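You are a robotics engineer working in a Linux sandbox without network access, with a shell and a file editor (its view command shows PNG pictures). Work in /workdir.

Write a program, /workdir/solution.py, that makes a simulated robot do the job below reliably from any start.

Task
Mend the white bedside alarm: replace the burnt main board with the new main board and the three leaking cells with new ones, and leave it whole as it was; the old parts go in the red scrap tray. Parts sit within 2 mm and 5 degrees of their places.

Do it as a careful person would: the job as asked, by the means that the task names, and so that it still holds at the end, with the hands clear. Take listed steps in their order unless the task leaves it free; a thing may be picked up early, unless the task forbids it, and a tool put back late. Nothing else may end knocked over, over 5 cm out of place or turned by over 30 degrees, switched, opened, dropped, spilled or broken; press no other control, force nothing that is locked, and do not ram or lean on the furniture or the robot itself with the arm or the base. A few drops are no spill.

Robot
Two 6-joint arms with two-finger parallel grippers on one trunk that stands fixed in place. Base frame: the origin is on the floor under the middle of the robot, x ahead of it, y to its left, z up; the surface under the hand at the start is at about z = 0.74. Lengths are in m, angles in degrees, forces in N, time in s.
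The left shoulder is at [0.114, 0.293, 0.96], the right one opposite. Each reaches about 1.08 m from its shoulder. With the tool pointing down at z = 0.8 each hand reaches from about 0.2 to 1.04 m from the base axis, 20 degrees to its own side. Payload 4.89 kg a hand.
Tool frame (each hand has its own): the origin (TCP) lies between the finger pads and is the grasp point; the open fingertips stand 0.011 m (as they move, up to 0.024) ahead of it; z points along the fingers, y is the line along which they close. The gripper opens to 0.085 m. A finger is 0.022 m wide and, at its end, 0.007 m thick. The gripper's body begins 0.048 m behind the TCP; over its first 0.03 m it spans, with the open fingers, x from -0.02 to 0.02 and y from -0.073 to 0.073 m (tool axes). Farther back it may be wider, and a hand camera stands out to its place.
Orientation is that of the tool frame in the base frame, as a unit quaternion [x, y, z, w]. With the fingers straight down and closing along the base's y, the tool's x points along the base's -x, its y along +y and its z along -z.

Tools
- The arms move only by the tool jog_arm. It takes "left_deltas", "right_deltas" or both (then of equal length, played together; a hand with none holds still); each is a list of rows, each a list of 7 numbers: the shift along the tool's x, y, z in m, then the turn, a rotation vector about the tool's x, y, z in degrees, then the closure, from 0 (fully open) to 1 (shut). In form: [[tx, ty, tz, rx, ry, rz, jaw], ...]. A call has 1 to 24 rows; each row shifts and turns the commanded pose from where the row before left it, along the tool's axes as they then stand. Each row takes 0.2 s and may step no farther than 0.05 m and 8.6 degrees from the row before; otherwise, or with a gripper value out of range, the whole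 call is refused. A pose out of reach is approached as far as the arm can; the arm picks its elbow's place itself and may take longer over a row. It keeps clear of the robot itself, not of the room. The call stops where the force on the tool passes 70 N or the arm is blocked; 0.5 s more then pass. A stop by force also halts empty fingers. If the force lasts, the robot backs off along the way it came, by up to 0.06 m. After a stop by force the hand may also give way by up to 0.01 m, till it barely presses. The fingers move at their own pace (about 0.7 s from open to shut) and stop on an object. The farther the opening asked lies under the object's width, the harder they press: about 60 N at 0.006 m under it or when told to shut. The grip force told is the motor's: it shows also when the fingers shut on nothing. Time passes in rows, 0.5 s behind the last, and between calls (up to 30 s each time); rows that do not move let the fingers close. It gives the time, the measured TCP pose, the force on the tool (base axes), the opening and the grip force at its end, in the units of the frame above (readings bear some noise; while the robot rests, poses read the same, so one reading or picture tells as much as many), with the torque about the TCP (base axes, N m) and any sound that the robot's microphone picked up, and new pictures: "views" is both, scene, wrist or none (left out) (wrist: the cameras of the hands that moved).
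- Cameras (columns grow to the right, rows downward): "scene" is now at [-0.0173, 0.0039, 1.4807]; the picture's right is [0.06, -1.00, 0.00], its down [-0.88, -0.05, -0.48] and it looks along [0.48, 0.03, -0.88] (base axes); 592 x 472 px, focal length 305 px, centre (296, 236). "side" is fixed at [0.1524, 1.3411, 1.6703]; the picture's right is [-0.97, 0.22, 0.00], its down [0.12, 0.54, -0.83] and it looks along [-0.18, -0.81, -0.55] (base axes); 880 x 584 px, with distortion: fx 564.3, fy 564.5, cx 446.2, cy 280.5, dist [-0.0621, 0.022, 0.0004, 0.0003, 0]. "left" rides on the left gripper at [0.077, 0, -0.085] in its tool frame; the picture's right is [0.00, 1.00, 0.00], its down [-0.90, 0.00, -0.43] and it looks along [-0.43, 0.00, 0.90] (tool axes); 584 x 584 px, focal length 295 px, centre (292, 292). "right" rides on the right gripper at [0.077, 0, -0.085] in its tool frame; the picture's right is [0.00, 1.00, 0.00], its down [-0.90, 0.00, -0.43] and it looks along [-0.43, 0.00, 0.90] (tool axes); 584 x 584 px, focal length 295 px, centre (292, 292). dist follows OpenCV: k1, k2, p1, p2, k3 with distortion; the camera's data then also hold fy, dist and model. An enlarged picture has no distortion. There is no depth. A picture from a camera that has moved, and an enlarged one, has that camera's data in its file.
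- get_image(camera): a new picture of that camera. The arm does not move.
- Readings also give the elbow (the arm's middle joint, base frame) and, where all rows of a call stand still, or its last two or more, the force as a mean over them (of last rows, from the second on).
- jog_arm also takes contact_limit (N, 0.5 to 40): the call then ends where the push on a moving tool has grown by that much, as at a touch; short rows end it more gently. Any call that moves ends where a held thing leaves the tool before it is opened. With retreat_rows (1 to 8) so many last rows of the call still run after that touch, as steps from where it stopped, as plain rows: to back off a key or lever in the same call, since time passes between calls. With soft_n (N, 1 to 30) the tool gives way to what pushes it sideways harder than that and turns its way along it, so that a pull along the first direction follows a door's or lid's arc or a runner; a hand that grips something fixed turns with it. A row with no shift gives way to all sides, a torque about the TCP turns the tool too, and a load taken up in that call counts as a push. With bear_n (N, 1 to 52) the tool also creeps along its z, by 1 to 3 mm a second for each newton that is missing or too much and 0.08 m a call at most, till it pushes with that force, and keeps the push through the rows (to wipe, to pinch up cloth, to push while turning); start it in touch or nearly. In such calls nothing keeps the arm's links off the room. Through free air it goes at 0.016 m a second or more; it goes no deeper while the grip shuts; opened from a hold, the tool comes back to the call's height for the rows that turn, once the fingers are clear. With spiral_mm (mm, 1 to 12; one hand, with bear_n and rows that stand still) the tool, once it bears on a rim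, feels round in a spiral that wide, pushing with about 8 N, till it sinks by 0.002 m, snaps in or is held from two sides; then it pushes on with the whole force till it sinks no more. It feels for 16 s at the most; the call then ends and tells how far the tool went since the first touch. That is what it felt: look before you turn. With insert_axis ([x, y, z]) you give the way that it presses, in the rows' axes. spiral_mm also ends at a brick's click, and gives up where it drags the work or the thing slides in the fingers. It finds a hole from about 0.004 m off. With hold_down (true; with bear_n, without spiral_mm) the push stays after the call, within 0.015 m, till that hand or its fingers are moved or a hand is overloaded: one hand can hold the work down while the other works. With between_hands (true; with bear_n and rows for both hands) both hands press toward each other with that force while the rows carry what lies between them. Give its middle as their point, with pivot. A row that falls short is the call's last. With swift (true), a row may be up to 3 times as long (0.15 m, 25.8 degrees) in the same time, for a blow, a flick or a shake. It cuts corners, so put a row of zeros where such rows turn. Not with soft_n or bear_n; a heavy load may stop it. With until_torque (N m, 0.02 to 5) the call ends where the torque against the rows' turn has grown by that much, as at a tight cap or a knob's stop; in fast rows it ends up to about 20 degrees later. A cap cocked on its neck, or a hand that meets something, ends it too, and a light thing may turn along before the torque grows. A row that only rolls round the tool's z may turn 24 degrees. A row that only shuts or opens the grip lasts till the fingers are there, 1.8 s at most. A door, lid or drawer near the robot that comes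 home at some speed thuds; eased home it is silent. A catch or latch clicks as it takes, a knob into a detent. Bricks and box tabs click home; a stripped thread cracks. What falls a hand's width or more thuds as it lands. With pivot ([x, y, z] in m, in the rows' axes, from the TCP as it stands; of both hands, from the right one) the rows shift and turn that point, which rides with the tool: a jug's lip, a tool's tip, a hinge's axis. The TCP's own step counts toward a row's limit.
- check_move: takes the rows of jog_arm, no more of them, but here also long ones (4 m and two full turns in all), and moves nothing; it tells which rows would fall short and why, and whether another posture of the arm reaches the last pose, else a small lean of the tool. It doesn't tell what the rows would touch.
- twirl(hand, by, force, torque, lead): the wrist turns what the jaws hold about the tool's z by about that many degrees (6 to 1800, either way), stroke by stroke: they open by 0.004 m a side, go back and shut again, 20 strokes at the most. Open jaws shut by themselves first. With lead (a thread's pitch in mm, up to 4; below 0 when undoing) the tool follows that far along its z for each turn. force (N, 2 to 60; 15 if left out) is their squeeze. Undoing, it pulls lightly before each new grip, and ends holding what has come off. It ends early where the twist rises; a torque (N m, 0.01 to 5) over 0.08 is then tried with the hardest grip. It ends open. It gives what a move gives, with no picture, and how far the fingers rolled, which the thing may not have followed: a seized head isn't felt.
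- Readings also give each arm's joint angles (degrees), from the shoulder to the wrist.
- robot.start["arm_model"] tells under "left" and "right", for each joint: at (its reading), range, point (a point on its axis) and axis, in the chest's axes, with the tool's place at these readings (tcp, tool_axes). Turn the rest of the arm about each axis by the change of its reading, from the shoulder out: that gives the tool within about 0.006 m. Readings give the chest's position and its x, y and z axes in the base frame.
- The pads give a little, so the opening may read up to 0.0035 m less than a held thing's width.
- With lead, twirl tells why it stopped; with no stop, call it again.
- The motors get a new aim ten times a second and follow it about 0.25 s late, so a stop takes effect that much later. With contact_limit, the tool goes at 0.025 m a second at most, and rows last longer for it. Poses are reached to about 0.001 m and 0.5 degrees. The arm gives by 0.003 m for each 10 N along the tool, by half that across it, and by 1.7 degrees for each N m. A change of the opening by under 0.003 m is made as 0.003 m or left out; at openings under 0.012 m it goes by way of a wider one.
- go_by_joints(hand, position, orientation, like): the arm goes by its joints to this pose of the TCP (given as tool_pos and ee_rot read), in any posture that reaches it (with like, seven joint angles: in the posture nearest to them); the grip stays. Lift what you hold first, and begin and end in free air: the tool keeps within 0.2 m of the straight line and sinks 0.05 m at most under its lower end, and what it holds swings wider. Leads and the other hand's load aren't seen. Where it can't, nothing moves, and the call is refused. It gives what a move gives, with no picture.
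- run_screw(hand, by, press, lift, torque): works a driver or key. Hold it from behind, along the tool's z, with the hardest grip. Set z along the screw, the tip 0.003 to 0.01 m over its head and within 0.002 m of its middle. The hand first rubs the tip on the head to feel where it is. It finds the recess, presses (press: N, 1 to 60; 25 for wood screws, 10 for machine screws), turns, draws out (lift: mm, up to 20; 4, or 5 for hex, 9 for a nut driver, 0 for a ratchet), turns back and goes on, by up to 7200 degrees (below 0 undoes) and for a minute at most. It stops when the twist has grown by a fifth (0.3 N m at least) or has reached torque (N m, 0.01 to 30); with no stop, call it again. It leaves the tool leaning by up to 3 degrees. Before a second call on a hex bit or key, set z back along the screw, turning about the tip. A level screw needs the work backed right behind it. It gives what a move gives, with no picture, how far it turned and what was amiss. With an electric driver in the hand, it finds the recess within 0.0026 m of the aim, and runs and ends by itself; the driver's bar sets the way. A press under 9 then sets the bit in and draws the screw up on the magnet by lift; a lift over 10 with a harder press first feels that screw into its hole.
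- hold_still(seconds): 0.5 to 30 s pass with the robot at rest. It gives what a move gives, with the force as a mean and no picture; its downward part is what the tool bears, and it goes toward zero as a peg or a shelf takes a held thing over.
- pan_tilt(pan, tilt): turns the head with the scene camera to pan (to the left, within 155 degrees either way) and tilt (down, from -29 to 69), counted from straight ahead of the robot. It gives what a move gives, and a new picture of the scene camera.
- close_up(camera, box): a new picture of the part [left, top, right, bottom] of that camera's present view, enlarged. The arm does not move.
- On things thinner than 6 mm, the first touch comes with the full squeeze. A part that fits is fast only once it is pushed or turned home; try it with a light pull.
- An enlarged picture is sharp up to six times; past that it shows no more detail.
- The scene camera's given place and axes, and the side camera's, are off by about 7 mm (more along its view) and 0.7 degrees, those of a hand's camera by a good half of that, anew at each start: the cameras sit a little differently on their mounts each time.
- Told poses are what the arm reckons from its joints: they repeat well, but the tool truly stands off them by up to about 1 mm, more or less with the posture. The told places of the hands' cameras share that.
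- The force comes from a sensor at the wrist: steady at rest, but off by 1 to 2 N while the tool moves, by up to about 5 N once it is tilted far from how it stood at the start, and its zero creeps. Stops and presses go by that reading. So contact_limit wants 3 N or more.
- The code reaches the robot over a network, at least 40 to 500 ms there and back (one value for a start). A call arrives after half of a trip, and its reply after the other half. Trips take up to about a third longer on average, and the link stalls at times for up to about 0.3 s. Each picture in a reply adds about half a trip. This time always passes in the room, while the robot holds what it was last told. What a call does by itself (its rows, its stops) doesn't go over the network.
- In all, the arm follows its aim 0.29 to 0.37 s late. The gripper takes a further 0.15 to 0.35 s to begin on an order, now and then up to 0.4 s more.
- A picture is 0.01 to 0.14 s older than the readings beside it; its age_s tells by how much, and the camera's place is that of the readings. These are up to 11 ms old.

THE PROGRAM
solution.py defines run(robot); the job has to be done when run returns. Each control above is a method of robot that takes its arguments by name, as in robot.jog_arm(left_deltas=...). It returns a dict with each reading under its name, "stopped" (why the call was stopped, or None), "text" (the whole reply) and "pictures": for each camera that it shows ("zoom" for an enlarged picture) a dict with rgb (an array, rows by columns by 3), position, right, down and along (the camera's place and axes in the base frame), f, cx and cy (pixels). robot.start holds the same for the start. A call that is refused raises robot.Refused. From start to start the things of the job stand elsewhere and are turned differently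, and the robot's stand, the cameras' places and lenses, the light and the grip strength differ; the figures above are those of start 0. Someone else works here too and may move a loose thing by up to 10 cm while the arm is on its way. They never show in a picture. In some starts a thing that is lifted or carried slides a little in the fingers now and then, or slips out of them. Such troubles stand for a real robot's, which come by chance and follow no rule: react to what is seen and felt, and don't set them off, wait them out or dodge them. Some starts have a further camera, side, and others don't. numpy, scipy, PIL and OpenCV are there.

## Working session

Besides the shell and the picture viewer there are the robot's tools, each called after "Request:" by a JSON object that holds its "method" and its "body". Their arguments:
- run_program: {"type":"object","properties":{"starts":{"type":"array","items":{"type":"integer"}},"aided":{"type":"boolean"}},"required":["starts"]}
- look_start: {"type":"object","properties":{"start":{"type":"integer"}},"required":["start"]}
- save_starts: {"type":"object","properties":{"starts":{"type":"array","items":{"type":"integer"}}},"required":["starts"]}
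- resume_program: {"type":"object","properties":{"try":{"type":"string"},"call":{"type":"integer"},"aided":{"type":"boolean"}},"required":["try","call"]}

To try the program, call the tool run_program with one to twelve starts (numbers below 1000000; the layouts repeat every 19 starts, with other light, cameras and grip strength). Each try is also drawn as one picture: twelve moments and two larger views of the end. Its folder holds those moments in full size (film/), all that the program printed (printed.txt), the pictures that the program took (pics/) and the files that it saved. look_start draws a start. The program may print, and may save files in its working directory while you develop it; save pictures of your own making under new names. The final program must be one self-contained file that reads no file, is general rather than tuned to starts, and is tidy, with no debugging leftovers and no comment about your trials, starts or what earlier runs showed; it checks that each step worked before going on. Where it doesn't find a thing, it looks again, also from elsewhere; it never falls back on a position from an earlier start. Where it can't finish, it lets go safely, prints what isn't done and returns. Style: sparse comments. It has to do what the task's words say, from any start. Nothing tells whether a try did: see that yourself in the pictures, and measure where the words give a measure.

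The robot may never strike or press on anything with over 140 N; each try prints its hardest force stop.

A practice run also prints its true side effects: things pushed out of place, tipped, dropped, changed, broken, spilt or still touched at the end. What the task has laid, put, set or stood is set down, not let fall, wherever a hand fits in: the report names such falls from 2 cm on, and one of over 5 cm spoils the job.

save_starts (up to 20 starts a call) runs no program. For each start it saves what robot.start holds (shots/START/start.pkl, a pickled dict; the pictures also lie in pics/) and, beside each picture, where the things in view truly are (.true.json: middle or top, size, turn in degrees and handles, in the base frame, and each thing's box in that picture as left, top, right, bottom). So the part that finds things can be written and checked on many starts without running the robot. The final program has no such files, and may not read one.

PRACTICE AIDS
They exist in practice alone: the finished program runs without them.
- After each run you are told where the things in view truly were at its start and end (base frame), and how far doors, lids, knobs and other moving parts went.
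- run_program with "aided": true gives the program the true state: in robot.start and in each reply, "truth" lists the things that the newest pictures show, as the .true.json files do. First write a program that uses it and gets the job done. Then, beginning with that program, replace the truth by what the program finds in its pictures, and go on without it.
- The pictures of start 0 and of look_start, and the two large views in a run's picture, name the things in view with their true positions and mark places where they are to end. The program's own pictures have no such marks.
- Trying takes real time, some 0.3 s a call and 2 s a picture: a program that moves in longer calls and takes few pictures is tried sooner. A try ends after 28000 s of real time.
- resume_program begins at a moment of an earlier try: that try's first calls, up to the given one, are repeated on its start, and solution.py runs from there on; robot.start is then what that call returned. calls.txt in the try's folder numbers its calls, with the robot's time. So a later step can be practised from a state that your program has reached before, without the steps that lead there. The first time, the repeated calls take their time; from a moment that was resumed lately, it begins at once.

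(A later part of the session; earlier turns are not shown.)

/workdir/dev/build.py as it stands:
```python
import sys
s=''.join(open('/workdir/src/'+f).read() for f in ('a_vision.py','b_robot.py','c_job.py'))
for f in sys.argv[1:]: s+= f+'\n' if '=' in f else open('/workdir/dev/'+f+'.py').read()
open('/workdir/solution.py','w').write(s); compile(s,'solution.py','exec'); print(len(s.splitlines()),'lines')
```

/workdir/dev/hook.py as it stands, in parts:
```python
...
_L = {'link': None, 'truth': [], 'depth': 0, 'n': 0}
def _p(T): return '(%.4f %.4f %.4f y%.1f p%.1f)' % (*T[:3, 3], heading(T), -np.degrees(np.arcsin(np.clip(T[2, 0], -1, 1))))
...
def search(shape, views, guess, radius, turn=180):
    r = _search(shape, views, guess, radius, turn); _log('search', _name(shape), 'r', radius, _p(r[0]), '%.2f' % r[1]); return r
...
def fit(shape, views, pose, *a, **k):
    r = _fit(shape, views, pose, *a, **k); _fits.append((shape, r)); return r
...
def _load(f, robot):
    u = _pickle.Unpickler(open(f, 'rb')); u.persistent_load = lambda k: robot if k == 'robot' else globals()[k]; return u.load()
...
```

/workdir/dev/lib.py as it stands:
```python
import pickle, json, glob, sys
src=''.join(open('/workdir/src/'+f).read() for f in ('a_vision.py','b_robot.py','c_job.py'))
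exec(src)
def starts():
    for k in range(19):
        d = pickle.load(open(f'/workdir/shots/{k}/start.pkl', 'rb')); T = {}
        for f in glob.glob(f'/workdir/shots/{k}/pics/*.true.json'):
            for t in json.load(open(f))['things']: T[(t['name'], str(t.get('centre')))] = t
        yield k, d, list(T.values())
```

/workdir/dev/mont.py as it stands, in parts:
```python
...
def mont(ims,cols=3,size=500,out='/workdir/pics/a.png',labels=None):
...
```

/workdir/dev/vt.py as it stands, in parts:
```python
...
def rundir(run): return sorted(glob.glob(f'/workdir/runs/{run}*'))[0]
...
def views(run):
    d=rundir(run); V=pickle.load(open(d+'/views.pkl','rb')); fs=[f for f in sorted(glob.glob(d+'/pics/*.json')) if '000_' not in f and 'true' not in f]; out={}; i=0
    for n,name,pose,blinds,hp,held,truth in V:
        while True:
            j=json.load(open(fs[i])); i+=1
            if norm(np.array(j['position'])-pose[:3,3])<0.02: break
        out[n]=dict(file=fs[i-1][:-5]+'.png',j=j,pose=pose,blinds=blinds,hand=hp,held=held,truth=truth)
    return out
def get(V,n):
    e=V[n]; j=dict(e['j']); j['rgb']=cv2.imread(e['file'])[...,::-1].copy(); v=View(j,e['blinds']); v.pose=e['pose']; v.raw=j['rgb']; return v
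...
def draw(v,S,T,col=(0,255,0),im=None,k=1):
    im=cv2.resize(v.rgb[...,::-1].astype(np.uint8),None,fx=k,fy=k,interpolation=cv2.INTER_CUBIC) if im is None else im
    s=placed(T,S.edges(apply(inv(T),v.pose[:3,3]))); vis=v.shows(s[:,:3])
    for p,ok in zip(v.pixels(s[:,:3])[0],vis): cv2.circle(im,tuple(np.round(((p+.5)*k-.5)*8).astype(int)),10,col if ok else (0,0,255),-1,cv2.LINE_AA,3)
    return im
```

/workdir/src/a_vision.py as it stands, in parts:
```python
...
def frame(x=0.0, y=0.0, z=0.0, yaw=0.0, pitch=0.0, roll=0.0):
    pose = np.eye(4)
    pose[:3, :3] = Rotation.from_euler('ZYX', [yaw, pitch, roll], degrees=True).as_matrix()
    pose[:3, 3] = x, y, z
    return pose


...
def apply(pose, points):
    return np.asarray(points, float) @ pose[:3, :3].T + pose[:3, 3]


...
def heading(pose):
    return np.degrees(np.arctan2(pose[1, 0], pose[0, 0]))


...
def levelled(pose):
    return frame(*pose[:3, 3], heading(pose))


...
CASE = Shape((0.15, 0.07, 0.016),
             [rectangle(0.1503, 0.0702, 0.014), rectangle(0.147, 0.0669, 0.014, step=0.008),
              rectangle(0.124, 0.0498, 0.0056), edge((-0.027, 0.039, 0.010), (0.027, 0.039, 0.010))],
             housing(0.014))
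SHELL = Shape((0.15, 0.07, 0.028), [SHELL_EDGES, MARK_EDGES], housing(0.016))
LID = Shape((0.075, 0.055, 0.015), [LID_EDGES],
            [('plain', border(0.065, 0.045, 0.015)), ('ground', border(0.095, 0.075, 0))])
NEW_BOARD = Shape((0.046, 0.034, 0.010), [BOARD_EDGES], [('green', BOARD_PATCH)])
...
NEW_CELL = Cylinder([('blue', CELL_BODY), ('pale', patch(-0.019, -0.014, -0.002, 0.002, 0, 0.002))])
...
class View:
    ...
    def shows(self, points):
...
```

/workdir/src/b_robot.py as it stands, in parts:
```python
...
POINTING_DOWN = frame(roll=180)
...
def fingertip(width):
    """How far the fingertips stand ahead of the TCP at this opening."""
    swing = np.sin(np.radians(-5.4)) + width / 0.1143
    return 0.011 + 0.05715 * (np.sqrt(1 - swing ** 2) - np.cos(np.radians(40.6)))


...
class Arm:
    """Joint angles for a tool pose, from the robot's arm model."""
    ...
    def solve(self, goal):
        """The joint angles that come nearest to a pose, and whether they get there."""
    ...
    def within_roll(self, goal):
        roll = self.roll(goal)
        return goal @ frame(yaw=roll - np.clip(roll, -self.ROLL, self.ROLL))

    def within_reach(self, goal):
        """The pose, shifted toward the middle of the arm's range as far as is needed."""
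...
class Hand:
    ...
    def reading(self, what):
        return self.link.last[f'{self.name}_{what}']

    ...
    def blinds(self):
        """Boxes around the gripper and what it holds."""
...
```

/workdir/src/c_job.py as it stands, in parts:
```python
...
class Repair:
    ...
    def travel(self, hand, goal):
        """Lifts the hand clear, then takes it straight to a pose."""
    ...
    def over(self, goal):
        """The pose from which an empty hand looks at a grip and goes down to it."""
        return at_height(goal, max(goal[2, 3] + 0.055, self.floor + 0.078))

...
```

```bash
cd /workdir && sed -n '/STEP 8/,$p' runs/023_start0/printed.txt | cut -c1-190 | head -70; cat dev/mont.py; cat dev/t11.py
```

```text
 185  419.7  STEP 8 fit the back shell
 185  419.7  > put_in back shell 50
 185  419.7   > pick_up right back shell
 188  423.4      search SHELL r 0.018 (0.5043 0.2817 0.7505 y-90.0 p0.0) 0.86
 188  423.4     = spot right back shell True
 190  425.7     fit SHELL (0.5044 0.2818 0.7506 y-90.1 p0.1) 0.98/0.98 ~ clock back shell [0.505, 0.282, 0.765] -90.0 0
 190  425.7    = measure_loose (0.5044 0.2819 0.7505 y-90.1 p-0.0)
 191  430.5    = lower gap 0.0 side [-1.2  0.4] right (0.5032 0.2823 0.7733 y-90.2 p0.2) F[0.1, -0.2, 0.6] w0.0847
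 192  431.9    = settle off [-0.2  0.5  0.2] 0.16
 193  433.3    = squeeze True right (0.5042 0.2824 0.7737 y-90.2 p0.2) F[-0.9, -0.4, 2.1] w0.0700
 195  435.1   held False slide [-3.2 -0.1 0.0 y0.1] 0.79 grip [-0.5 -0.0 -0.5 y0.0] at (0.5045 0.2818 0.7871 y-90.1 p-0.1) ~ clock back shell [0.505, 0.282, 0.801] -90.0 0
 195  435.1   > transfer right back shell
 195  435.1    = free_place (0.4864 0.2825 0.7505 y-78.0 p0.0)
 197  442.3     !  stopped in row 11 (right hand): TOUCH
 197  442.3    = lower gap 12.1 side [-0.1  0.5] right (0.4863 0.2835 0.7738 y-78.0 p0.3) F[-0.2, -0.4, 0.7] w0.0700
 200  447.5   > pick_up right back shell
 203  450.6      search SHELL r 0.018 (0.4864 0.2825 0.7505 y-78.0 p0.0) 0.84
 203  450.6     = spot right back shell True
 205  452.9     fit SHELL (0.4861 0.2827 0.7508 y-77.9 p-0.0) 0.97/0.93 ~ clock back shell [0.486, 0.283, 0.765] -78.0 0
 205  452.9    = measure_loose (0.4862 0.2828 0.7505 y-77.9 p-0.0)
 206  457.5    = lower gap 0.0 side [0.6 0.1] right (0.4868 0.2829 0.7725 y-77.7 p-0.3) F[0.1, -0.4, 0.2] w0.0853
 208  460.3    = settle off [-0.3  0.4  0.4] 0.46
 209  461.9    = squeeze True right (0.4858 0.2831 0.7736 y-77.7 p0.2) F[-0.1, -0.9, 0.9] w0.0700
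 211  463.7   held True slide [0.2 -0.3 0.0 y0.2] 0.82 grip [-0.4 -0.1 -0.4 y-0.3] at (0.4857 0.2827 0.7861 y-77.9 p-0.4) ~ clock back shell [0.486, 0.282, 0.801] -78.0 0
 213  466.4    search CASE r 0.015 (0.3777 0.1753 0.7505 y-77.2 p0.0) 0.19
 213  466.4    fit CASE (0.3769 0.1757 0.7505 y-77.9 p-0.0) 0.65/0.65 ~ clock front case [0.392, 0.18, 0.759] -78.0 0
 213  466.4   = spot right clock False
 213  466.4   > find right clock 0
 214  466.4    search CASE r 0.13 (0.3897 0.1813 0.7505 y-84.4 p0.0) 0.18
 215  466.4    search CASE r 0.2 (0.3897 0.1793 0.7505 y-84.4 p0.0) 0.18
 219  472.1    search CASE r 0.15 (0.3897 0.1813 0.7505 y-78.0 p0.0) 0.78
 221  475.9    search CASE r 0.015 (0.3777 0.1773 0.7505 y-77.2 p0.0) 0.20
 221  475.9    fit CASE (0.3781 0.1774 0.7505 y-77.6 p-0.0) 0.61/0.61 ~ clock front case [0.392, 0.18, 0.759] -78.0 0
 221  475.9   = spot right clock False
 221  475.9   > find right clock 1
 222  475.9    search CASE r 0.2 (0.3897 0.1793 0.7505 y-84.4 p0.0) 0.18
 226  480.7    search CASE r 0.15 (0.3897 0.1813 0.7505 y-78.0 p0.0) 0.78
 228  484.5    search CASE r 0.015 (0.3777 0.1773 0.7505 y-77.2 p0.0) 0.20
 228  484.5    fit CASE (0.3785 0.1776 0.7505 y-77.9 p-0.0) 0.63/0.63 ~ clock front case [0.392, 0.18, 0.759] -78.0 0
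 228  484.5   = spot right clock False
 228  484.5   > find right clock 2
 232  488.3    search CASE r 0.15 (0.3897 0.1813 0.7505 y-78.0 p0.0) 0.78
 234  492.1    search CASE r 0.015 (0.3889 0.1797 0.7505 y-75.7 p0.0) 0.19
 234  492.1    fit CASE (0.3889 0.1799 0.7505 y-76.2 p-0.0) 0.68/0.68 ~ clock front case [0.392, 0.18, 0.759] -78.0 0
 234  492.1   = spot right clock False
 234  492.1   > find right clock 3
 236  495.9    search CASE r 0.22 (0.3271 -0.1932 0.7505 y-18.0 p0.0) 0.13
 237  495.9    search CASE r 0.22 (0.3271 -0.0818 0.7505 y-88.7 p0.0) 0.11
 238  495.9    search CASE r 0.22 (0.1657 0.1082 0.7505 y-138.0 p0.0) 0.06
 238  495.9    EXC find the clock is not to be found
 238  495.9   EXC put_in the clock is not to be found
Stopped because the clock is not to be found. at step 8 fit the back shell
 238  495.9  > transfer right back shell
 238  495.9   = free_place (0.4864 0.2825 0.7505 y-78.0 p0.0)
 240  508.2    !  stopped in row 12 (right hand): TOUCH
 240  508.2   = lower gap 11.9 side [ 0.2 -0. ] right (0.4866 0.2829 0.7735 y-77.9 p0.2) F[0.1, -1.8, 2.0] w0.0700
calls 243 t 516.8













import sys,cv2,glob,numpy as np
def mont(ims,cols=3,size=500,out='/workdir/pics/a.png',labels=None):
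    o=[]
    for k,i in enumerate(ims):
        s=size/max(i.shape[:2]); i=cv2.resize(i,None,fx=s,fy=s,interpolation=cv2.INTER_AREA if s<1 else cv2.INTER_CUBIC)
        if i.ndim==2: i=cv2.cvtColor(i,cv2.COLOR_GRAY2BGR)
        if labels: cv2.putText(i,str(labels[k]),(3,14),0,0.5,(0,255,255),1)
        o.append(i)
    H=max(i.shape[0] for i in o); W=max(i.shape[1] for i in o)
    o=[cv2.copyMakeBorder(i,0,H-i.shape[0],0,W-i.shape[1],0) for i in o]
    while len(o)%cols: o.append(o[0]*0)
    cv2.imwrite(out,np.vstack([np.hstack(o[k:k+cols]) for k in range(0,len(o),cols)]))
if __name__=='__main__':
    d=sorted(glob.glob('/workdir/runs/'+sys.argv[1]+'*'))[-1]
    fs=[sorted(glob.glob(f'{d}/pics/{n}*.png'))[0] for n in sys.argv[4:]]
    mont([cv2.imread(f) for f in fs],int(sys.argv[2]),int(sys.argv[3]),labels=[f.split('/')[-1] for f in fs])
from t8 import *
W=views('017'); ims=[]
for n in (69,82,96):
    v=get(W,n); P,sh,_=fit(OPEN_BAY,[v],frame(0.4108,0.1598,0.7514,-133.2),reach=0.002); print(P[:3,3].round(4),sh)
    if n==69: ims.append(ruled(v,P,0.0382,-0.03,0.06,-0.032,0.032,0.00012,0.005))
    for s in CELL_SEATS:
        Q,sh,_=fit(OLD_CELL,[v],P@s,spread(.003,.003,0,0,0,2),reach=0.001); print('  ',(apply(inv(P),Q[:3,3])*1e3).round(2),round(sh,2))
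for n in (144,152):
    v=get(W,n); P,sh,_=fit(CASE,[v],frame(0.4115,0.162,0.7514,-132.8),reach=0.002); print(P[:3,3].round(4),sh)
    Q,sh,_=fit(OLD_BOARD,[v],P@BOARD_SEAT,reach=0.001); print('  board',(apply(inv(P),Q[:3,3])*1e3).round(2),round(wrap(heading(Q)-heading(P)),2),round(sh,2))
for n in (209,210):
    v=get(W,n); P,sh,_=fit(CASE,[v],frame(0.4133,0.1639,0.7514,-132.8),reach=0.002); print(P[:3,3].round(4),sh)
    Q,sh,_=fit(NEW_BOARD,[v],P@BOARD_SEAT,reach=0.001); print('  board',(apply(inv(P),Q[:3,3])*1e3).round(2),round(wrap(heading(Q)-heading(P)),2),round(sh,2))
for n,h,in ((181,0),(184,0)):
    v=get(W,n); v.blinds.pop(); H=W[n]['hand']
    for free in (IN_HAND,spread(.005,.0005,0,0,0,1)):
        Q,sh,_=fit(NEW_BOARD,[v],H@W[181]['held'],free,reach=0.002); D=inv(BOARD_GRIPS[0].pose)@inv(inv(H)@Q); print(n,(D[:3,3]*1e3).round(2),Rotation.from_matrix(D[:3,:3]).as_rotvec(degrees=True).round(2),sh)
    ims.append(draw(v,NEW_BOARD,Q))
mont(ims,3,600)
```

```bash
cd /workdir/dev && cat > t12.py <<'E'
from vt import *
V=views('023_start0'); print(sorted(V))
ims=[]
T=frame(0.3895,0.1805,0.7505,-78)
for n in (195,211,213,214):
    v=get(V,n); H=V[n]['hand']
    if n in(195,211):
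        v.blinds.pop(); ims.append(draw(v,SHELL,H@V[n]['held']))
    else: ims.append(draw(v,CASE,T))
mont(ims,2,600)
E
python3 t12.py
```

```text
[8, 16, 18, 20, 22, 25, 33, 35, 37, 39, 42, 50, 66, 73, 79, 87, 94, 102, 107, 119, 126, 142, 149, 155, 167, 169, 174, 176, 177, 188, 190, 195, 203, 205, 211, 213, 214, 215, 221, 222, 228, 234, 236, 237, 238]
```

View /workdir/pics/a.png

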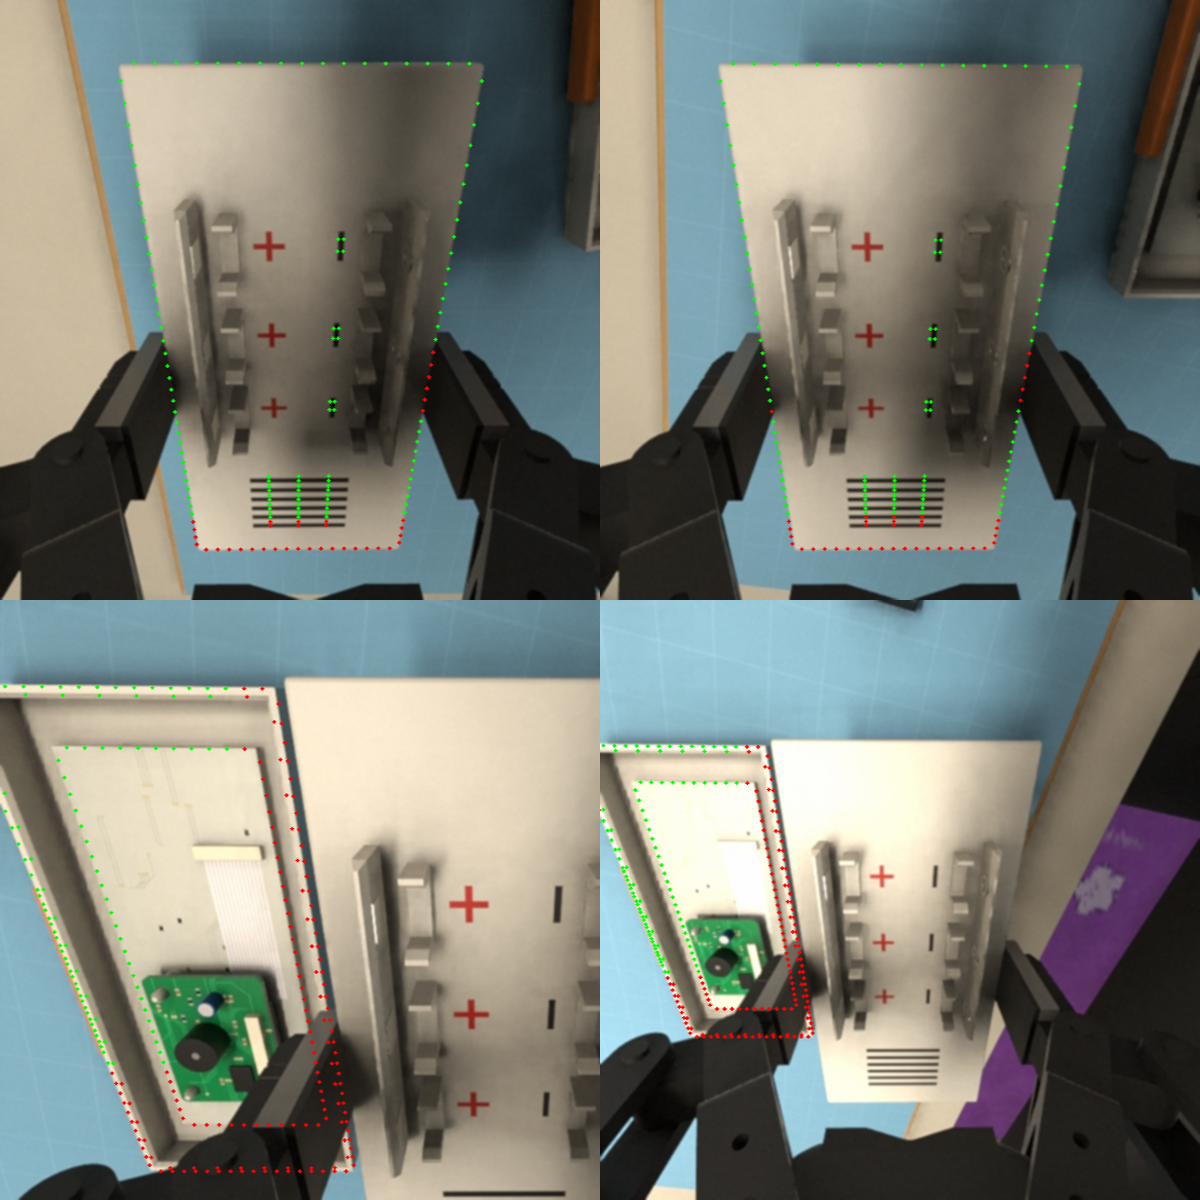

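```bash
cd /workdir/dev && cat > t12.py <<'E'
from vt import *
ims=[]
for run,ns in (('023_start2',(298,316,330)),('023_start3',(322,))):
    V=views(run)
    for n in ns:
        v=get(V,n); H=V[n]['hand']; v.blinds.pop(); ims.append(draw(v,NEW_CELL,H@V[n]['held']))
import re
for run in ('023_start3',):
    V=views(run)
    for l in open(rundir(run)+'/printed.txt'):
        if ' held True' in l and ('lid' in l or 'main' in l):
            n=int(l.split()[0]); print(l[:170]); v=get(V,n); H=V[n]['hand']; v.blinds.pop()
            if len(ims)<6 and (('lid' in l)==(len(ims)==5)): ims.append(draw(v,LID if 'lid' in l else NEW_BOARD,H@V[n]['held']))
mont(ims,3,480)
E
python3 t12.py
```

```text
 175  442.8   held True slide [-0.2 0.2 0.0 y0.1] 0.88 grip [-0.2 -0.1 -0.5 y-0.2] at (0.4254 -0.0763 0.7867 y-96.3 p-0.0) ~ new main board [0.426, -0.076, 0.791] -96.0 0
 178  446.2   held True slide [-0.0 0.2 0.0 y0.1] 0.89 grip [-0.2 -0.1 -0.5 y-0.2] at (0.4676 0.0946 0.7859 y-128.6 p-0.1) ~ new main board [0.468, 0.094, 0.791] -128.0 1
 200  489.5   held True slide [0.1 0.2 0.0 y0.1] 0.82 grip [0.0 -0.1 -0.1 y0.1] at (0.5860 0.0488 0.7858 y-128.8 p-0.0) ~ clock back shell [0.586, 0.048, 0.8] -129.0 0

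 204  496.7   held True slide [0.1 0.1 0.0 y-0.1] 0.84 grip [0.0 -0.1 -0.1 y0.1] at (0.4564 0.0794 0.7868 y-128.3 p0.1) ~ clock back shell [0.456, 0.079, 0.801] -128.0 0

 224  535.5   held True slide [-0.1 -0.0 0.0 y-0.3] 0.91 grip [-0.1 0.0 -0.6 y-0.0] at (0.3506 -0.1828 0.8002 y-72.9 p0.0) ~ new cell [0.351, -0.183, 0.8] 17.0 2

 227  541.5   held True slide [0.1 0.5 0.0 y-0.4] 1.00 grip [-0.1 0.0 -0.6 y-0.0] at (0.4329 0.0492 0.7981 y141.5 p-0.1) ~ new cell [0.433, 0.049, 0.799] -128.0 1

 269  632.2   held True slide [-0.5 0.3 0.0 y-0.3] 1.00 grip [-0.0 0.0 -0.5 y-0.3] at (0.4880 -0.0301 0.8000 y-128.4 p-0.0) ~ new cell [0.489, -0.03, 0.8] -38.0 4

 272  636.8   held True slide [0.1 -0.0 0.0 y-0.0] 1.00 grip [-0.0 0.0 -0.5 y-0.3] at (0.4478 0.0684 0.7997 y141.5 p0.0) ~ new cell [0.448, 0.068, 0.8] -128.0 4

 319  736.7   held True slide [-0.1 0.3 0.0 y-0.4] 0.76 grip [0.1 0.0 0.0 y0.2] at (0.4871 -0.0278 0.8009 y-128.4 p-0.0) ~ new cell [0.488, -0.028, 0.801] -39.0 1

 338  777.1   held True slide [-0.2 0.4 0.0 y-0.3] 1.00 grip [-0.0 -0.1 0.2 y-0.3] at (0.5274 0.0208 0.7999 y-128.7 p-0.3) ~ new cell [0.528, 0.021, 0.8] -38.0 1

 341  781.9   held True slide [-0.3 -0.1 -0.0 y-0.1] 1.00 grip [-0.0 -0.1 0.2 y-0.3] at (0.4613 0.0867 0.8006 y141.5 p-0.1) ~ new cell [0.462, 0.086, 0.801] -128.0 0

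 360  819.9   held True slide [-0.0 0.3 0.0 y-0.0] 1.00 grip [-0.3 -0.1 -0.7 y0.2] at (0.4659 0.2727 0.7950 y-128.7 p-0.0) ~ battery bay lid [0.466, 0.272, 0.803] -129.0 
 364  826.5   held True slide [-0.3 0.0 0.0 y0.1] 0.92 grip [-0.3 -0.1 -0.7 y0.2] at (0.4460 0.0665 0.7940 y-128.2 p-0.3) ~ battery bay lid [0.446, 0.066, 0.802] -128.0 0
```

View /workdir/pics/a.png

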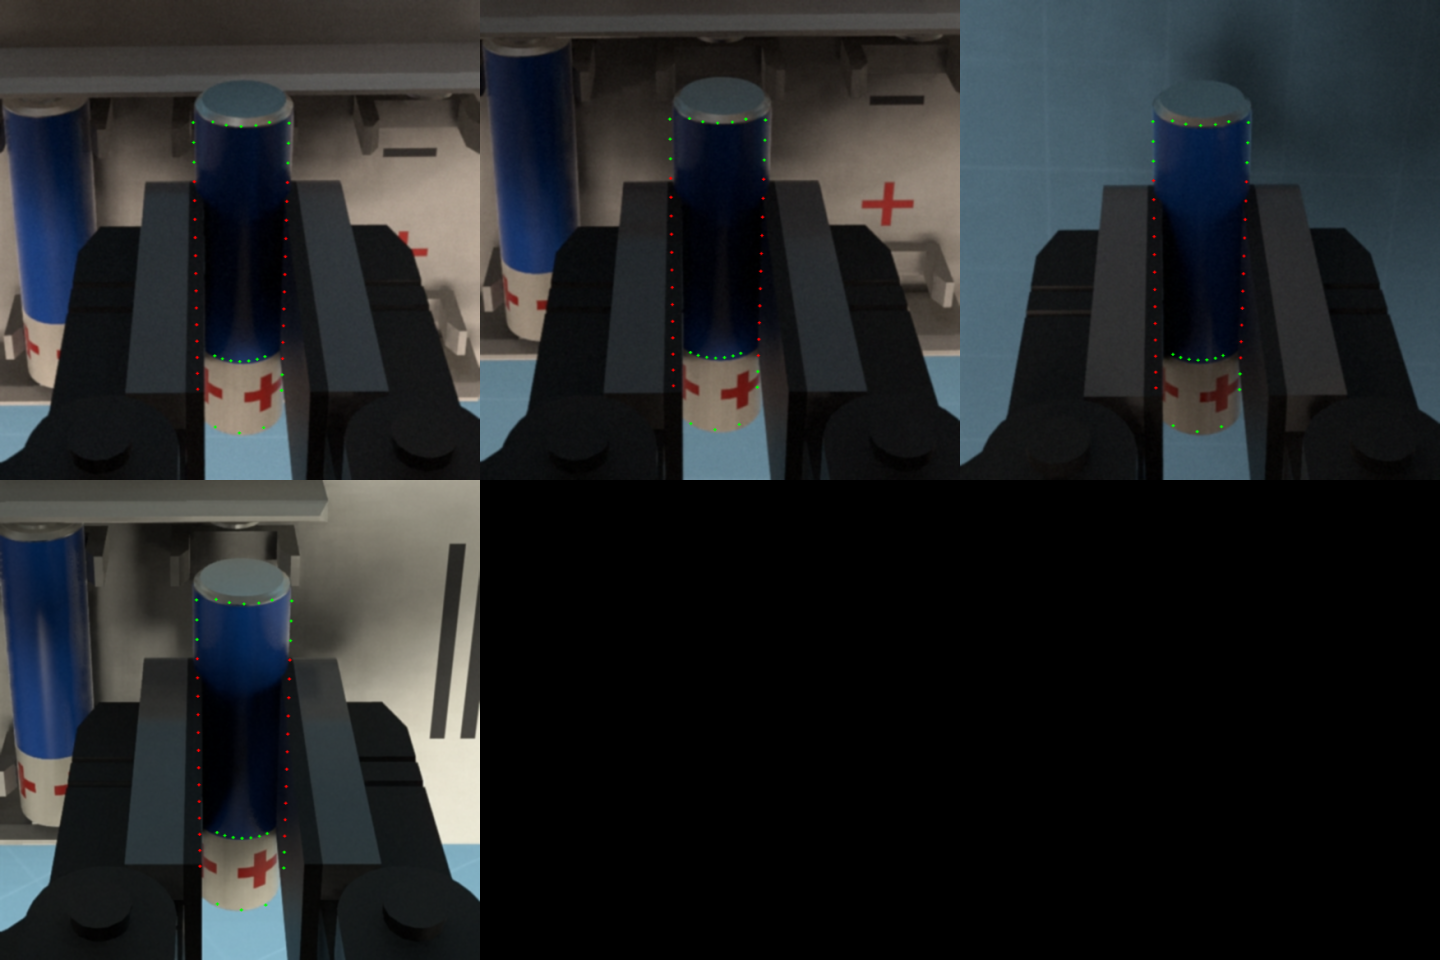

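```bash
cd /workdir && sed -n '/STEP 11/,$p' runs/023_start2/printed.txt | cut -c1-190 | head -12; sed -n '352,362p' runs/023_start2/calls.txt | cut -c1-600; ls runs/023_start2; sed -n '/STEP 4/,/STEP 5/p' runs/023_start2/printed.txt | cut -c1-190 | head -22
```

```text
 353  791.1  STEP 11 fit new cell 3
 353  791.1  > put_in new cell 3 20
 353  791.1   > pick_up right new cell 3
 358  800.8     EXC measure_loose the right hand fell short
 358  800.8    EXC pick_up the right hand fell short
 358  800.8   EXC put_in the right hand fell short
Stopped because the right hand fell short. at step 11 fit new cell 3
calls 359 t 805.7




352 789.5 s jog_arm
353 791.1 s jog_arm
354 792.4 s jog_arm
355 797.0 s jog_arm
356 798.3 s jog_arm
357 799.5 s jog_arm
358 800.8 s jog_arm
359 805.7 s jog_arm
calls.txt
ck01.pkl
ck02.pkl
ck03.pkl
ck04.pkl
ck05.pkl
ck06.pkl
ck07.pkl
ck08.pkl
ck09.pkl
ck10.pkl
ck11.pkl
film
film.png
pics
printed.txt
solution.py
views.pkl
 117  291.0  STEP 4 scrap old cell 3
 117  291.0  > pull_out old cell 3
 117  291.0   > hold_clock hold
 121  299.3    search OPEN_BAY r 0.015 (0.3837 0.1462 0.7509 y-87.5 p0.0) 0.43
 121  299.3    fit OPEN_BAY (0.3837 0.1465 0.7509 y-87.7 p-0.0) 0.68/0.68 ~ clock front case [0.385, 0.145, 0.763] -88.0 3
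 121  299.3   = spot right clock False
 121  299.3   > find right clock 0
 122  299.3    search OPEN_BAY r 0.13 (0.3808 0.1433 0.7509 y-86.1 p0.0) 0.40
 124  303.4    search OPEN_BAY r 0.015 (0.3840 0.1449 0.7509 y-87.6 p0.0) 0.44
 124  303.4    fit OPEN_BAY (0.3839 0.1445 0.7509 y-87.6 p-0.0) 0.60/0.60 ~ clock front case [0.385, 0.145, 0.763] -88.0 3
 124  303.4   = spot right clock False
 124  303.4   > find right clock 1
 125  306.3    = shift 8.0 z0.7798 F[4.2, -0.7, 1.6]
 130  317.7    search OPEN_BAY r 0.2 (0.3829 0.1475 0.7509 y-88.2 p0.0) 0.67
 132  320.9    search OPEN_BAY r 0.015 (0.3829 0.1475 0.7509 y-87.5 p0.0) 0.59
 132  320.9    fit OPEN_BAY (0.3831 0.1471 0.7509 y-88.3 p-0.0) 0.99/0.99 ~ clock front case [0.385, 0.147, 0.759] -88.0 0
 132  320.9   = spot right clock True
 133  326.0   > hold_clock hold
 135  331.3     search OPEN_BAY r 0.015 (0.3831 0.1471 0.7509 y-87.5 p0.0) 0.87
 135  331.3     fit OPEN_BAY (0.3833 0.1471 0.7509 y-88.2 p-0.0) 1.00/1.00 ~ clock front case [0.385, 0.147, 0.759] -88.0 0
 135  331.3    = spot left clock True
 137  338.2    = lower gap 0.0 side [0.4 0.5] left (0.3816 0.2148 0.7735 y-88.0 p-59.7) F[3.8, -0.9, 3.8] w0.0850
```

```bash
cd /workdir/dev && cat > t13.py <<'E'
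from lib import *
for k,d,T in starts():
    class R: start=d
    a=Arm(d,'right')
    cs=[t for t in T if t['name']=='new cell']
    seen=[]
    for t in cs:
        c=np.array(t['centre'])
        if any(norm(c-s)<.003 for s in seen): continue
        seen.append(c)
    print(k,a.points[0].round(2),[(*c[:2].round(2).tolist(),round(float(norm(c[:2]-a.points[0,:2])),2),int(a.solve(frame(*c[:2],.83,180)@POINTING_DOWN)[0][2])) for c in seen])
E
python3 t13.py
```

```text
0 [ 0.06 -0.42  0.96] [(0.39, 0.0, 0.54, 115), (0.26, -0.08, 0.4, 137), (0.35, -0.21, 0.35, 144)]
1 [ 0.06 -0.42  0.96] [(0.28, 0.01, 0.48, 124), (0.23, -0.16, 0.31, 150), (0.43, -0.25, 0.41, 135)]
2 [ 0.06 -0.42  0.96] [(0.46, 0.03, 0.6, 104), (0.42, -0.02, 0.54, 115), (0.31, -0.31, 0.27, 155)]
3 [ 0.06 -0.42  0.96] [(0.41, -0.17, 0.43, 132), (0.35, -0.18, 0.38, 140), (0.43, -0.24, 0.41, 135)]
4 [ 0.06 -0.42  0.96] [(0.4, -0.06, 0.49, 123), (0.48, -0.13, 0.51, 120), (0.27, -0.18, 0.32, 149)]
5 [ 0.06 -0.42  0.96] [(0.29, -0.16, 0.35, 145), (0.42, 0.02, 0.57, 111), (0.37, -0.26, 0.35, 144)]
6 [ 0.06 -0.42  0.96] [(0.42, 0.06, 0.6, 104), (0.41, -0.02, 0.53, 117), (0.28, -0.26, 0.27, 155)]
7 [ 0.06 -0.42  0.96] [(0.24, -0.09, 0.38, 140), (0.25, -0.04, 0.43, 133), (0.27, -0.25, 0.27, 156)]
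8 [ 0.06 -0.42  0.96] [(0.52, 0.05, 0.66, 93), (0.53, -0.02, 0.62, 101), (0.36, -0.29, 0.33, 147)]
9 [ 0.06 -0.42  0.96] [(0.27, -0.22, 0.29, 153), (0.25, -0.11, 0.36, 143), (0.31, -0.29, 0.28, 154)]
10 [ 0.06 -0.42  0.96] [(0.38, -0.08, 0.47, 126), (0.46, -0.02, 0.56, 111), (0.46, -0.14, 0.49, 123)]
11 [ 0.06 -0.42  0.96] [(0.32, -0.05, 0.45, 129), (0.54, 0.05, 0.67, 92), (0.43, -0.21, 0.43, 133)]
12 [ 0.06 -0.42  0.96] [(0.27, -0.06, 0.42, 134), (0.25, -0.23, 0.27, 155), (0.32, -0.24, 0.31, 150)]
13 [ 0.06 -0.42  0.96] [(0.33, -0.16, 0.37, 141), (0.44, 0.02, 0.58, 108), (0.32, -0.25, 0.31, 150)]
14 [ 0.06 -0.42  0.96] [(0.39, 0.09, 0.61, 103), (0.25, -0.06, 0.41, 136), (0.44, -0.19, 0.45, 130)]
15 [ 0.06 -0.42  0.96] [(0.54, 0.01, 0.65, 96), (0.43, 0.03, 0.58, 108), (0.57, -0.24, 0.54, 115)]
16 [ 0.06 -0.42  0.96] [(0.3, -0.12, 0.39, 139), (0.33, -0.05, 0.46, 128), (0.41, -0.15, 0.44, 130)]
17 [ 0.06 -0.42  0.96] [(0.32, -0.02, 0.48, 125), (0.38, 0.14, 0.65, 96), (0.41, -0.22, 0.4, 136)]
18 [ 0.06 -0.42  0.96] [(0.52, 0.01, 0.63, 99), (0.41, -0.0, 0.55, 114), (0.39, -0.06, 0.49, 123)]
```

```bash
cd /workdir && cat > dev/x5.py <<'E'
def run(robot):
    repair, k0, _L['n'] = _load('/workdir/runs/023_start2/ck11.pkl', robot); _L['link'] = repair.link; repair.link.last = robot.start
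    h=repair.right; part=repair.new_cells[2]
    pose=levelled(part.pose); t=np.sign(apply(inv(pose), h.arm.points[0])[1])
    g=h.arm.within_roll(h.arm.within_reach(repair.over(pose @ frame(-0.04, 0.045 * t) @ part.grips[0].pose)))
    print(_p(pose),_p(g),h.arm.solve(g)[0].round(1))
    print([ (j['range']) if isinstance(j,dict) else j for j in [robot.start.get('arm_model',{}).get('right',{}).get('range')]])
    try: repair.travel(h,g)
    except Trouble as e: print(e)
    print(_p(h.pose), h.reading('joint angles'), repair.link.last['text'][:300])
    def chk(G):
        row=inv(h.pose)@G
        r=robot.check_move(right_deltas=[[*map(float,row[:3,3]),*map(float,Rotation.from_matrix(row[:3,:3]).as_rotvec(degrees=True)),0.5]])
        return r['text'][:230].replace('\n',' ')
    print(chk(g))
    repair.travel(h,frame(0.36,-0.25,0.83,heading(h.pose))@POINTING_DOWN)
    for r in (0.27,0.25,0.23,0.21):
        for b in (10,45):
            G=frame(0.06+r*np.cos(np.radians(b)),-0.42+r*np.sin(np.radians(b)),0.83,heading(h.pose))@POINTING_DOWN
            print(r,b,h.arm.solve(G)[0].round(0),chk(G)[:140])
E
python3 dev/build.py hook x5
```

```text
1495 lines
```

Request:
{"method": "resume_program", "body": {"try": "023_start2", "call": 353, "aided": true}}

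```text
start 2: the program ran to its end; ended at 806 s after 14 calls; force stops 0; side effects: none; picture: runs/024_start2/film.png
truly, at the start (base frame, m): clock front case middle [0.382, 0.146, 0.759], turned -57.0 degrees; new main board middle [0.34, -0.067, 0.764], turned -90.0 degrees; clock back shell middle [0.38, 0.145, 0.775], turned -57.0 degrees; new cell middle [0.463, 0.031, 0.756], turned -76.0 degrees; new cell middle [0.425, -0.019, 0.756], turned -77.0 degrees; new cell middle [0.309, -0.308, 0.745], turned -134.0 degrees; battery bay lid middle [0.388, 0.133, 0.785], turned -57.0 degrees; red scrap tray top [0.49, -0.132, 0.755], turned -90.0 degrees; teal t-shirt middle [0.593, 0.587, 0.776], its own corners (two of the hem, then the upper outer ends) [[0.538, 0.542, 0.741], [0.576, 0.658, 0.741], [0.517, 0.587, 0.744], [0.618, 0.507, 0.741]], the middle of its top edge [0.553, 0.507, 0.762], 14% lying open; scrap tray middle [0.49, -0.132, 0.764], turned -90.0 degrees; leaflet middle [0.798, -0.024, 0.873], turned -89.0 degrees; banana plug middle [0.454, 0.698, 0.746], turned -180.0 degrees; project board middle [0.415, 0.073, 0.75], turned -90.0 degrees; banana plug middle [0.416, 0.698, 0.746], turned -180.0 degrees; banana plug middle [0.374, 0.698, 0.746], turned -180.0 degrees
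truly, at the end (base frame, m): clock front case middle [0.389, 0.151, 0.759], turned -89.0 degrees; new main board middle [0.387, 0.173, 0.767], turned -88.0 degrees; clock back shell middle [0.387, 0.151, 0.775], turned -89.0 degrees; new cell middle [0.387, 0.137, 0.784], turned -89.0 degrees; new cell middle [0.388, 0.113, 0.784], turned -89.0 degrees; new cell middle [0.309, -0.308, 0.745], turned -134.0 degrees; battery bay lid middle [0.364, -0.153, 0.758], turned -90.0 degrees; burnt main board middle [0.489, -0.179, 0.76], turned 0.0 degrees; leaking cell middle [0.491, -0.129, 0.76], turned 90.0 degrees; leaking cell middle [0.491, -0.1, 0.76], turned 90.0 degrees; red scrap tray top [0.49, -0.132, 0.755], turned -90.0 degrees; scrap tray middle [0.49, -0.132, 0.764], turned -90.0 degrees; banana plug middle [0.374, -0.551, 0.746], turned 0.0 degrees; banana plug middle [0.336, -0.551, 0.746], turned 0.0 degrees; jack plug middle [0.294, -0.552, 0.746], turned 0.0 degrees; banana plug middle [0.416, -0.551, 0.746], turned 0.0 degrees
(0.2999 -0.2970 0.7540 y-42.0 p0.0) (0.2568 -0.2928 0.8295 y-42.0 p-0.0) [  -2.   -27.6  160.2  132.6   90.  -139.9]
[[[-170.0, 170.0], [-95.0, 112.0], [0.0, 0.0], [2.0, 164.0], [-66.0, 273.0], [-170.0, 170.0], [-175.0, 175.0]]]
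the right hand fell short
(0.2602 -0.2801 0.8301 y-46.2 p-0.2) [1.8, -24.3, 0.0, 158.9, 134.6, 90.1, -132.1] t: 799.5
left_tool_pos: [0.4209, 0.5804, 1.0494]
left_ee_rot: [-0.002, 1.0, 0.0, 0.002]
left_force: [0.6, -0.5, -0.8]
left_moment: [0.07, 0.09, 0.01]
left_gripper_width: 0.085
left_gripper_force: 0.1
left_joint angles: [-43.8, -15.5, 0.0, 117.0, 101.7, 89.9, -43.7]
left_elbow: [-0.0169, 0.3362, 1.36
right hand would fall short: row 1 (row 1: the arm would meet the robot's body; short by 0.013 m and 4.0 degrees; no clear posture reaches the last pose from here; it does with the tool turned by [1.0, -15.0, 0.0] degrees about th
0.27 10 [ -20.  -17.  156.  139.   90. -154.] every row is in reach
0.27 45 [  15.  -17.  156.  139.   90. -119.] every row is in reach
0.25 10 [ -23.  -23.  158.  136.   90. -156.] every row is in reach
0.25 45 [  13.  -23.  158.  136.   90. -121.] every row is in reach
0.23 10 [ -26.  -29.  161.  131.   90. -159.] right hand would fall short: row 1 (row 1: the arm would meet the robot's body; short by 0.02 m and 0.0 degrees; no clear posture reaches th
0.23 45 [   9.  -29.  161.  131.   90. -124.] right hand would fall short: row 1 (row 1: the arm would meet the robot's body; short by 0.02 m and 0.0 degrees; no clear posture reaches th
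0.21 10 [ -30.  -38.  163.  125.   90. -164.] right hand would fall short: row 1 (row 1: the arm would meet the robot's body; short by 0.044 m and 0.0 degrees; no clear posture reaches t
0.21 45 [   6.  -38.  163.  125.   90. -128.] right hand would fall short: row 1 (row 1: the arm would meet the robot's body; short by 0.042 m and 0.0 degrees; no clear posture reaches t
```

```bash
cd /workdir/dev && cat > t14.py <<'E'
from vt import *
def blinds(H,width):
    inner, tip = width / 2, fingertip(width)
    boxes = [[(-0.039, -0.039, -0.2), (0.039, 0.039, -0.0655)],
             [(-0.012, -0.039, -0.1), (0.012, 0.039, -0.05)]]
    for side in (-1, 1):
        boxes += [[(-0.012, side * (inner-0.0005), tip - 0.04), (0.012, side * (inner + 0.009), tip)],
                  [(-0.015, side * (inner + 0.005), -0.03), (0.015, side * (inner + 0.022), tip - 0.015)],
                  [(-0.021, side * (inner + 0.002), -0.1), (0.021, side * 0.077, tip - 0.04)]]
    return [(H,np.array(b)) for b in boxes]
if __name__=='__main__':
  ims=[]
  V=views('023_start0')
  for n,w in ((214,0.07),(8,0.085),(188,0.085),(177,0.034)):
    v=get(V,n); H=V[n]['hand']; v.blinds=blinds(H,w)
    if n==214: v.blinds.append((H@V[n]['held'],np.array([[-.076,-.036,0],[.076,.036,.016]])))
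    yy,xx=np.mgrid[:584,:584]; rays=np.dstack([(xx-v.centre[0])/v.f,(yy-v.centre[1])/v.f,np.ones_like(xx)])*0.3
    m=v.shows(apply(v.pose,rays)); im=v.raw[...,::-1].copy(); im[~m]=im[~m]*0.7+np.array([0,0,70]); ims.append(im)
  V=views('023_start3')
  for n,w in ((227,0.0105),(360,0.055)):
    v=get(V,n); H=V[n]['hand']; v.blinds=blinds(H,w); h,w_=v.raw.shape[:2]
    yy,xx=np.mgrid[:h,:w_]; rays=np.dstack([(xx-v.centre[0])/v.f,(yy-v.centre[1])/v.f,np.ones_like(xx)])*0.3
    m=v.shows(apply(v.pose,rays)); im=v.raw[...,::-1].copy(); im[~m]=im[~m]*0.7+np.array([0,0,70]); ims.append(im)
  mont(ims,3,480)
E
python3 t14.py
```

```text
(no output)
```

View /workdir/pics/a.png

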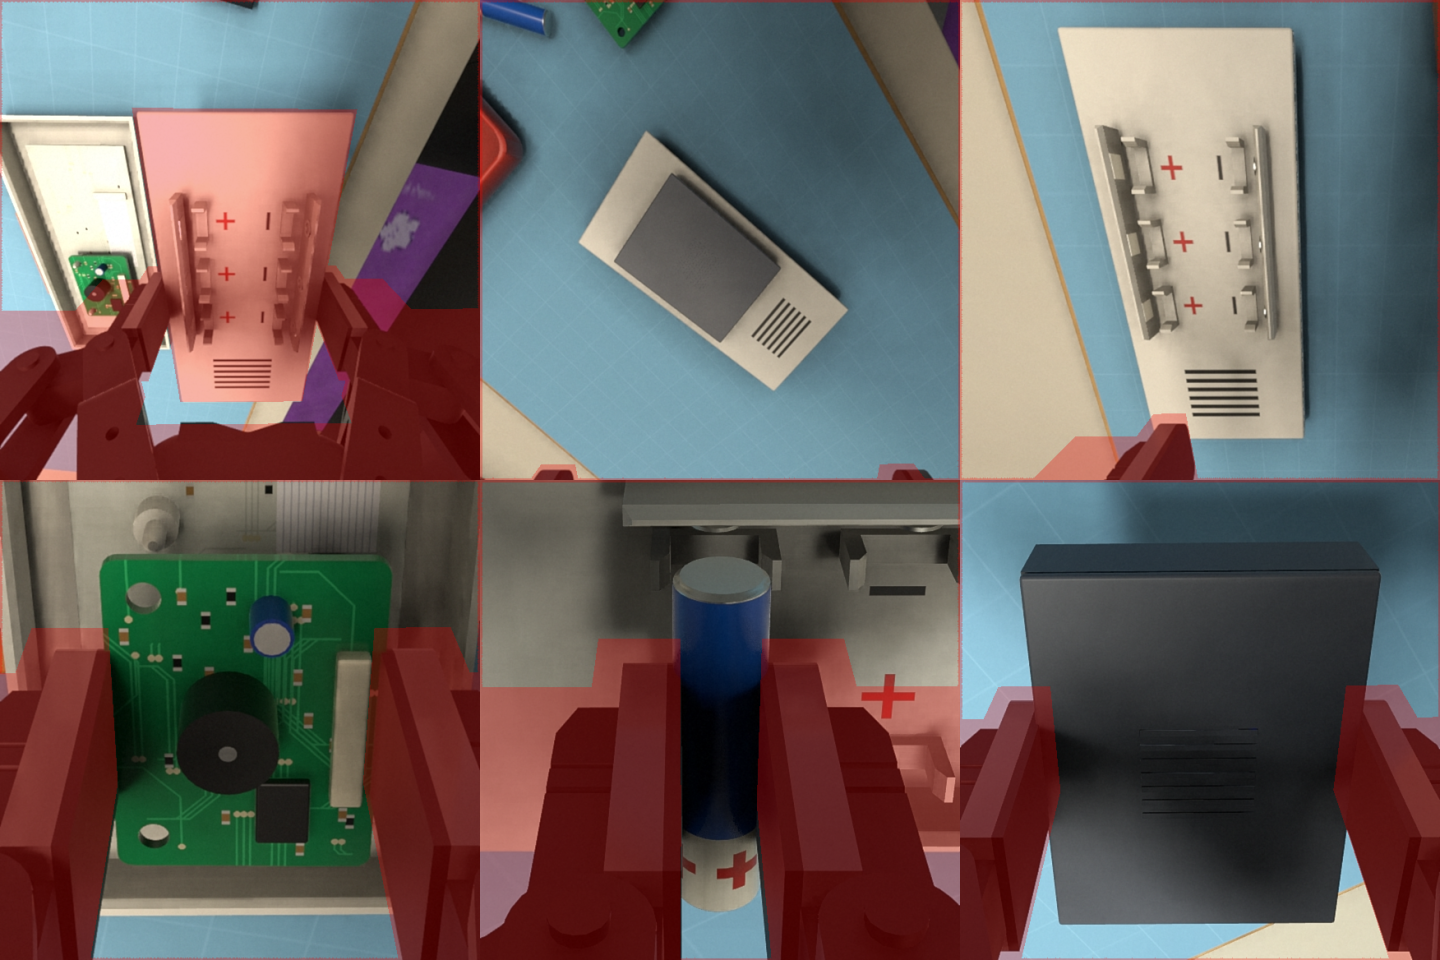

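```bash
cd /workdir/dev && cat > t15.py <<'E'
from t14 import *
import re
for run in ('023_start0','023_start2','023_start3','023_start4'):
    V=views(run); L=open(rundir(run)+'/printed.txt').read().splitlines(); step=0; prev=None; cnt=0
    for l in L:
        if 'STEP' in l: step=int(l.split()[3])
        m=re.search(r'^ *(\d+) .* fit CASE \((\S+) (\S+) (\S+) y(\S+) ',l)
        if m:
            n=int(m[1]); P=frame(*map(float,m.groups()[1:]))
            if step==7: prev=P
            if step==8 and cnt<2:
                cnt+=1
                v=get(V,n); H=V[n]['hand']; v.blinds=blinds(H,0.07)+[(H@V[n]['held'],np.array([[-.076,-.036,0],[.076,.036,.016]]))]
                out=[]
                for dx,dy,da in ((0,0,0),(.0016,0,0),(-.0016,0,0),(0,.0016,0),(0,-.0016,0),(0,0,1.5),(0,0,-1.5),(0,.004,0),(.005,0,0)):
                    Q,sh,_=fit(CASE,[v],prev@frame(dx,dy,0,da),reach=0.0012); D=inv(prev)@Q
                    out.append('%.1f,%.1f,%.1f:%.2f'%(D[0,3]*1e3,D[1,3]*1e3,heading(D),sh))
                S,sc=search(CASE,[v],prev,0.015,10); D=inv(prev)@S
                print(run,n,' '.join(out),'| search %.1f %.1f %.1f %.2f'%(D[0,3]*1e3,D[1,3]*1e3,heading(D),sc))
E
python3 t15.py
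```

```text
023_start0 213 -0.9,0.5,-0.0:1.00 0.8,0.4,-0.0:0.87 -0.9,0.5,-0.0:1.00 -0.9,0.5,-0.0:1.00 -0.9,-1.3,-0.1:0.88 -0.9,0.5,-0.0:1.00 -0.5,0.5,-1.9:0.63 -0.9,4.1,0.0:0.62 4.8,0.4,-0.0:0.48 | search -0.6 0.9 0.0 0.27
023_start0 221 -0.6,0.5,-0.0:1.00 1.0,0.5,-0.0:0.94 -1.7,0.5,-0.0:0.61 -0.7,1.6,0.4:0.69 -0.6,-1.3,-0.1:0.88 -0.6,0.5,-0.0:1.00 -0.7,-0.0,-1.3:0.67 -0.6,4.2,0.0:0.60 4.6,0.5,-0.1:0.49 | search -0.6 0.9 -0.8 0.27
023_start2 245 -0.7,-0.5,-0.2:0.80 1.1,-0.5,-0.2:0.68 -1.6,-0.4,-0.3:0.53 -0.7,1.6,-0.2:0.93 -0.7,-2.1,-0.2:0.69 -0.6,0.5,1.1:0.64 -0.7,-0.5,-0.2:0.81 -0.6,4.5,-0.1:0.58 5.6,-0.5,-0.3:0.41 | search -0.8 1.6 -0.0 0.31
023_start3 202 -0.7,0.4,0.1:0.97 0.9,0.4,0.1:0.83 -0.7,0.4,0.1:0.97 -0.7,1.5,0.3:0.69 -0.7,-1.6,0.1:0.82 -0.7,0.4,0.1:0.97 -0.7,0.0,-1.0:0.71 -0.7,4.0,0.2:0.62 5.1,0.4,0.0:0.52 | search -1.1 0.1 0.0 0.31
023_start4 237 -0.3,0.4,0.1:0.96 1.4,0.5,0.1:0.81 -1.9,0.4,0.1:0.73 -0.3,1.5,0.1:0.60 -0.3,-1.4,-0.3:0.82 -0.3,0.4,0.1:0.96 -0.3,0.4,0.1:0.96 -0.3,3.9,0.1:0.60 5.4,0.5,0.1:0.56 | search 0.2 -0.8 1.5 0.26
023_start4 256 -0.6,0.4,0.1:0.95 0.8,0.4,0.1:0.79 -1.5,0.4,0.1:0.64 -0.6,1.5,-0.1:0.63 -0.6,-1.7,0.1:0.73 -0.6,0.4,0.1:0.95 -0.6,0.4,0.1:0.96 -0.6,3.9,0.1:0.60 4.1,0.5,0.0:0.60 | search -0.6 -1.0 2.3 0.26
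```

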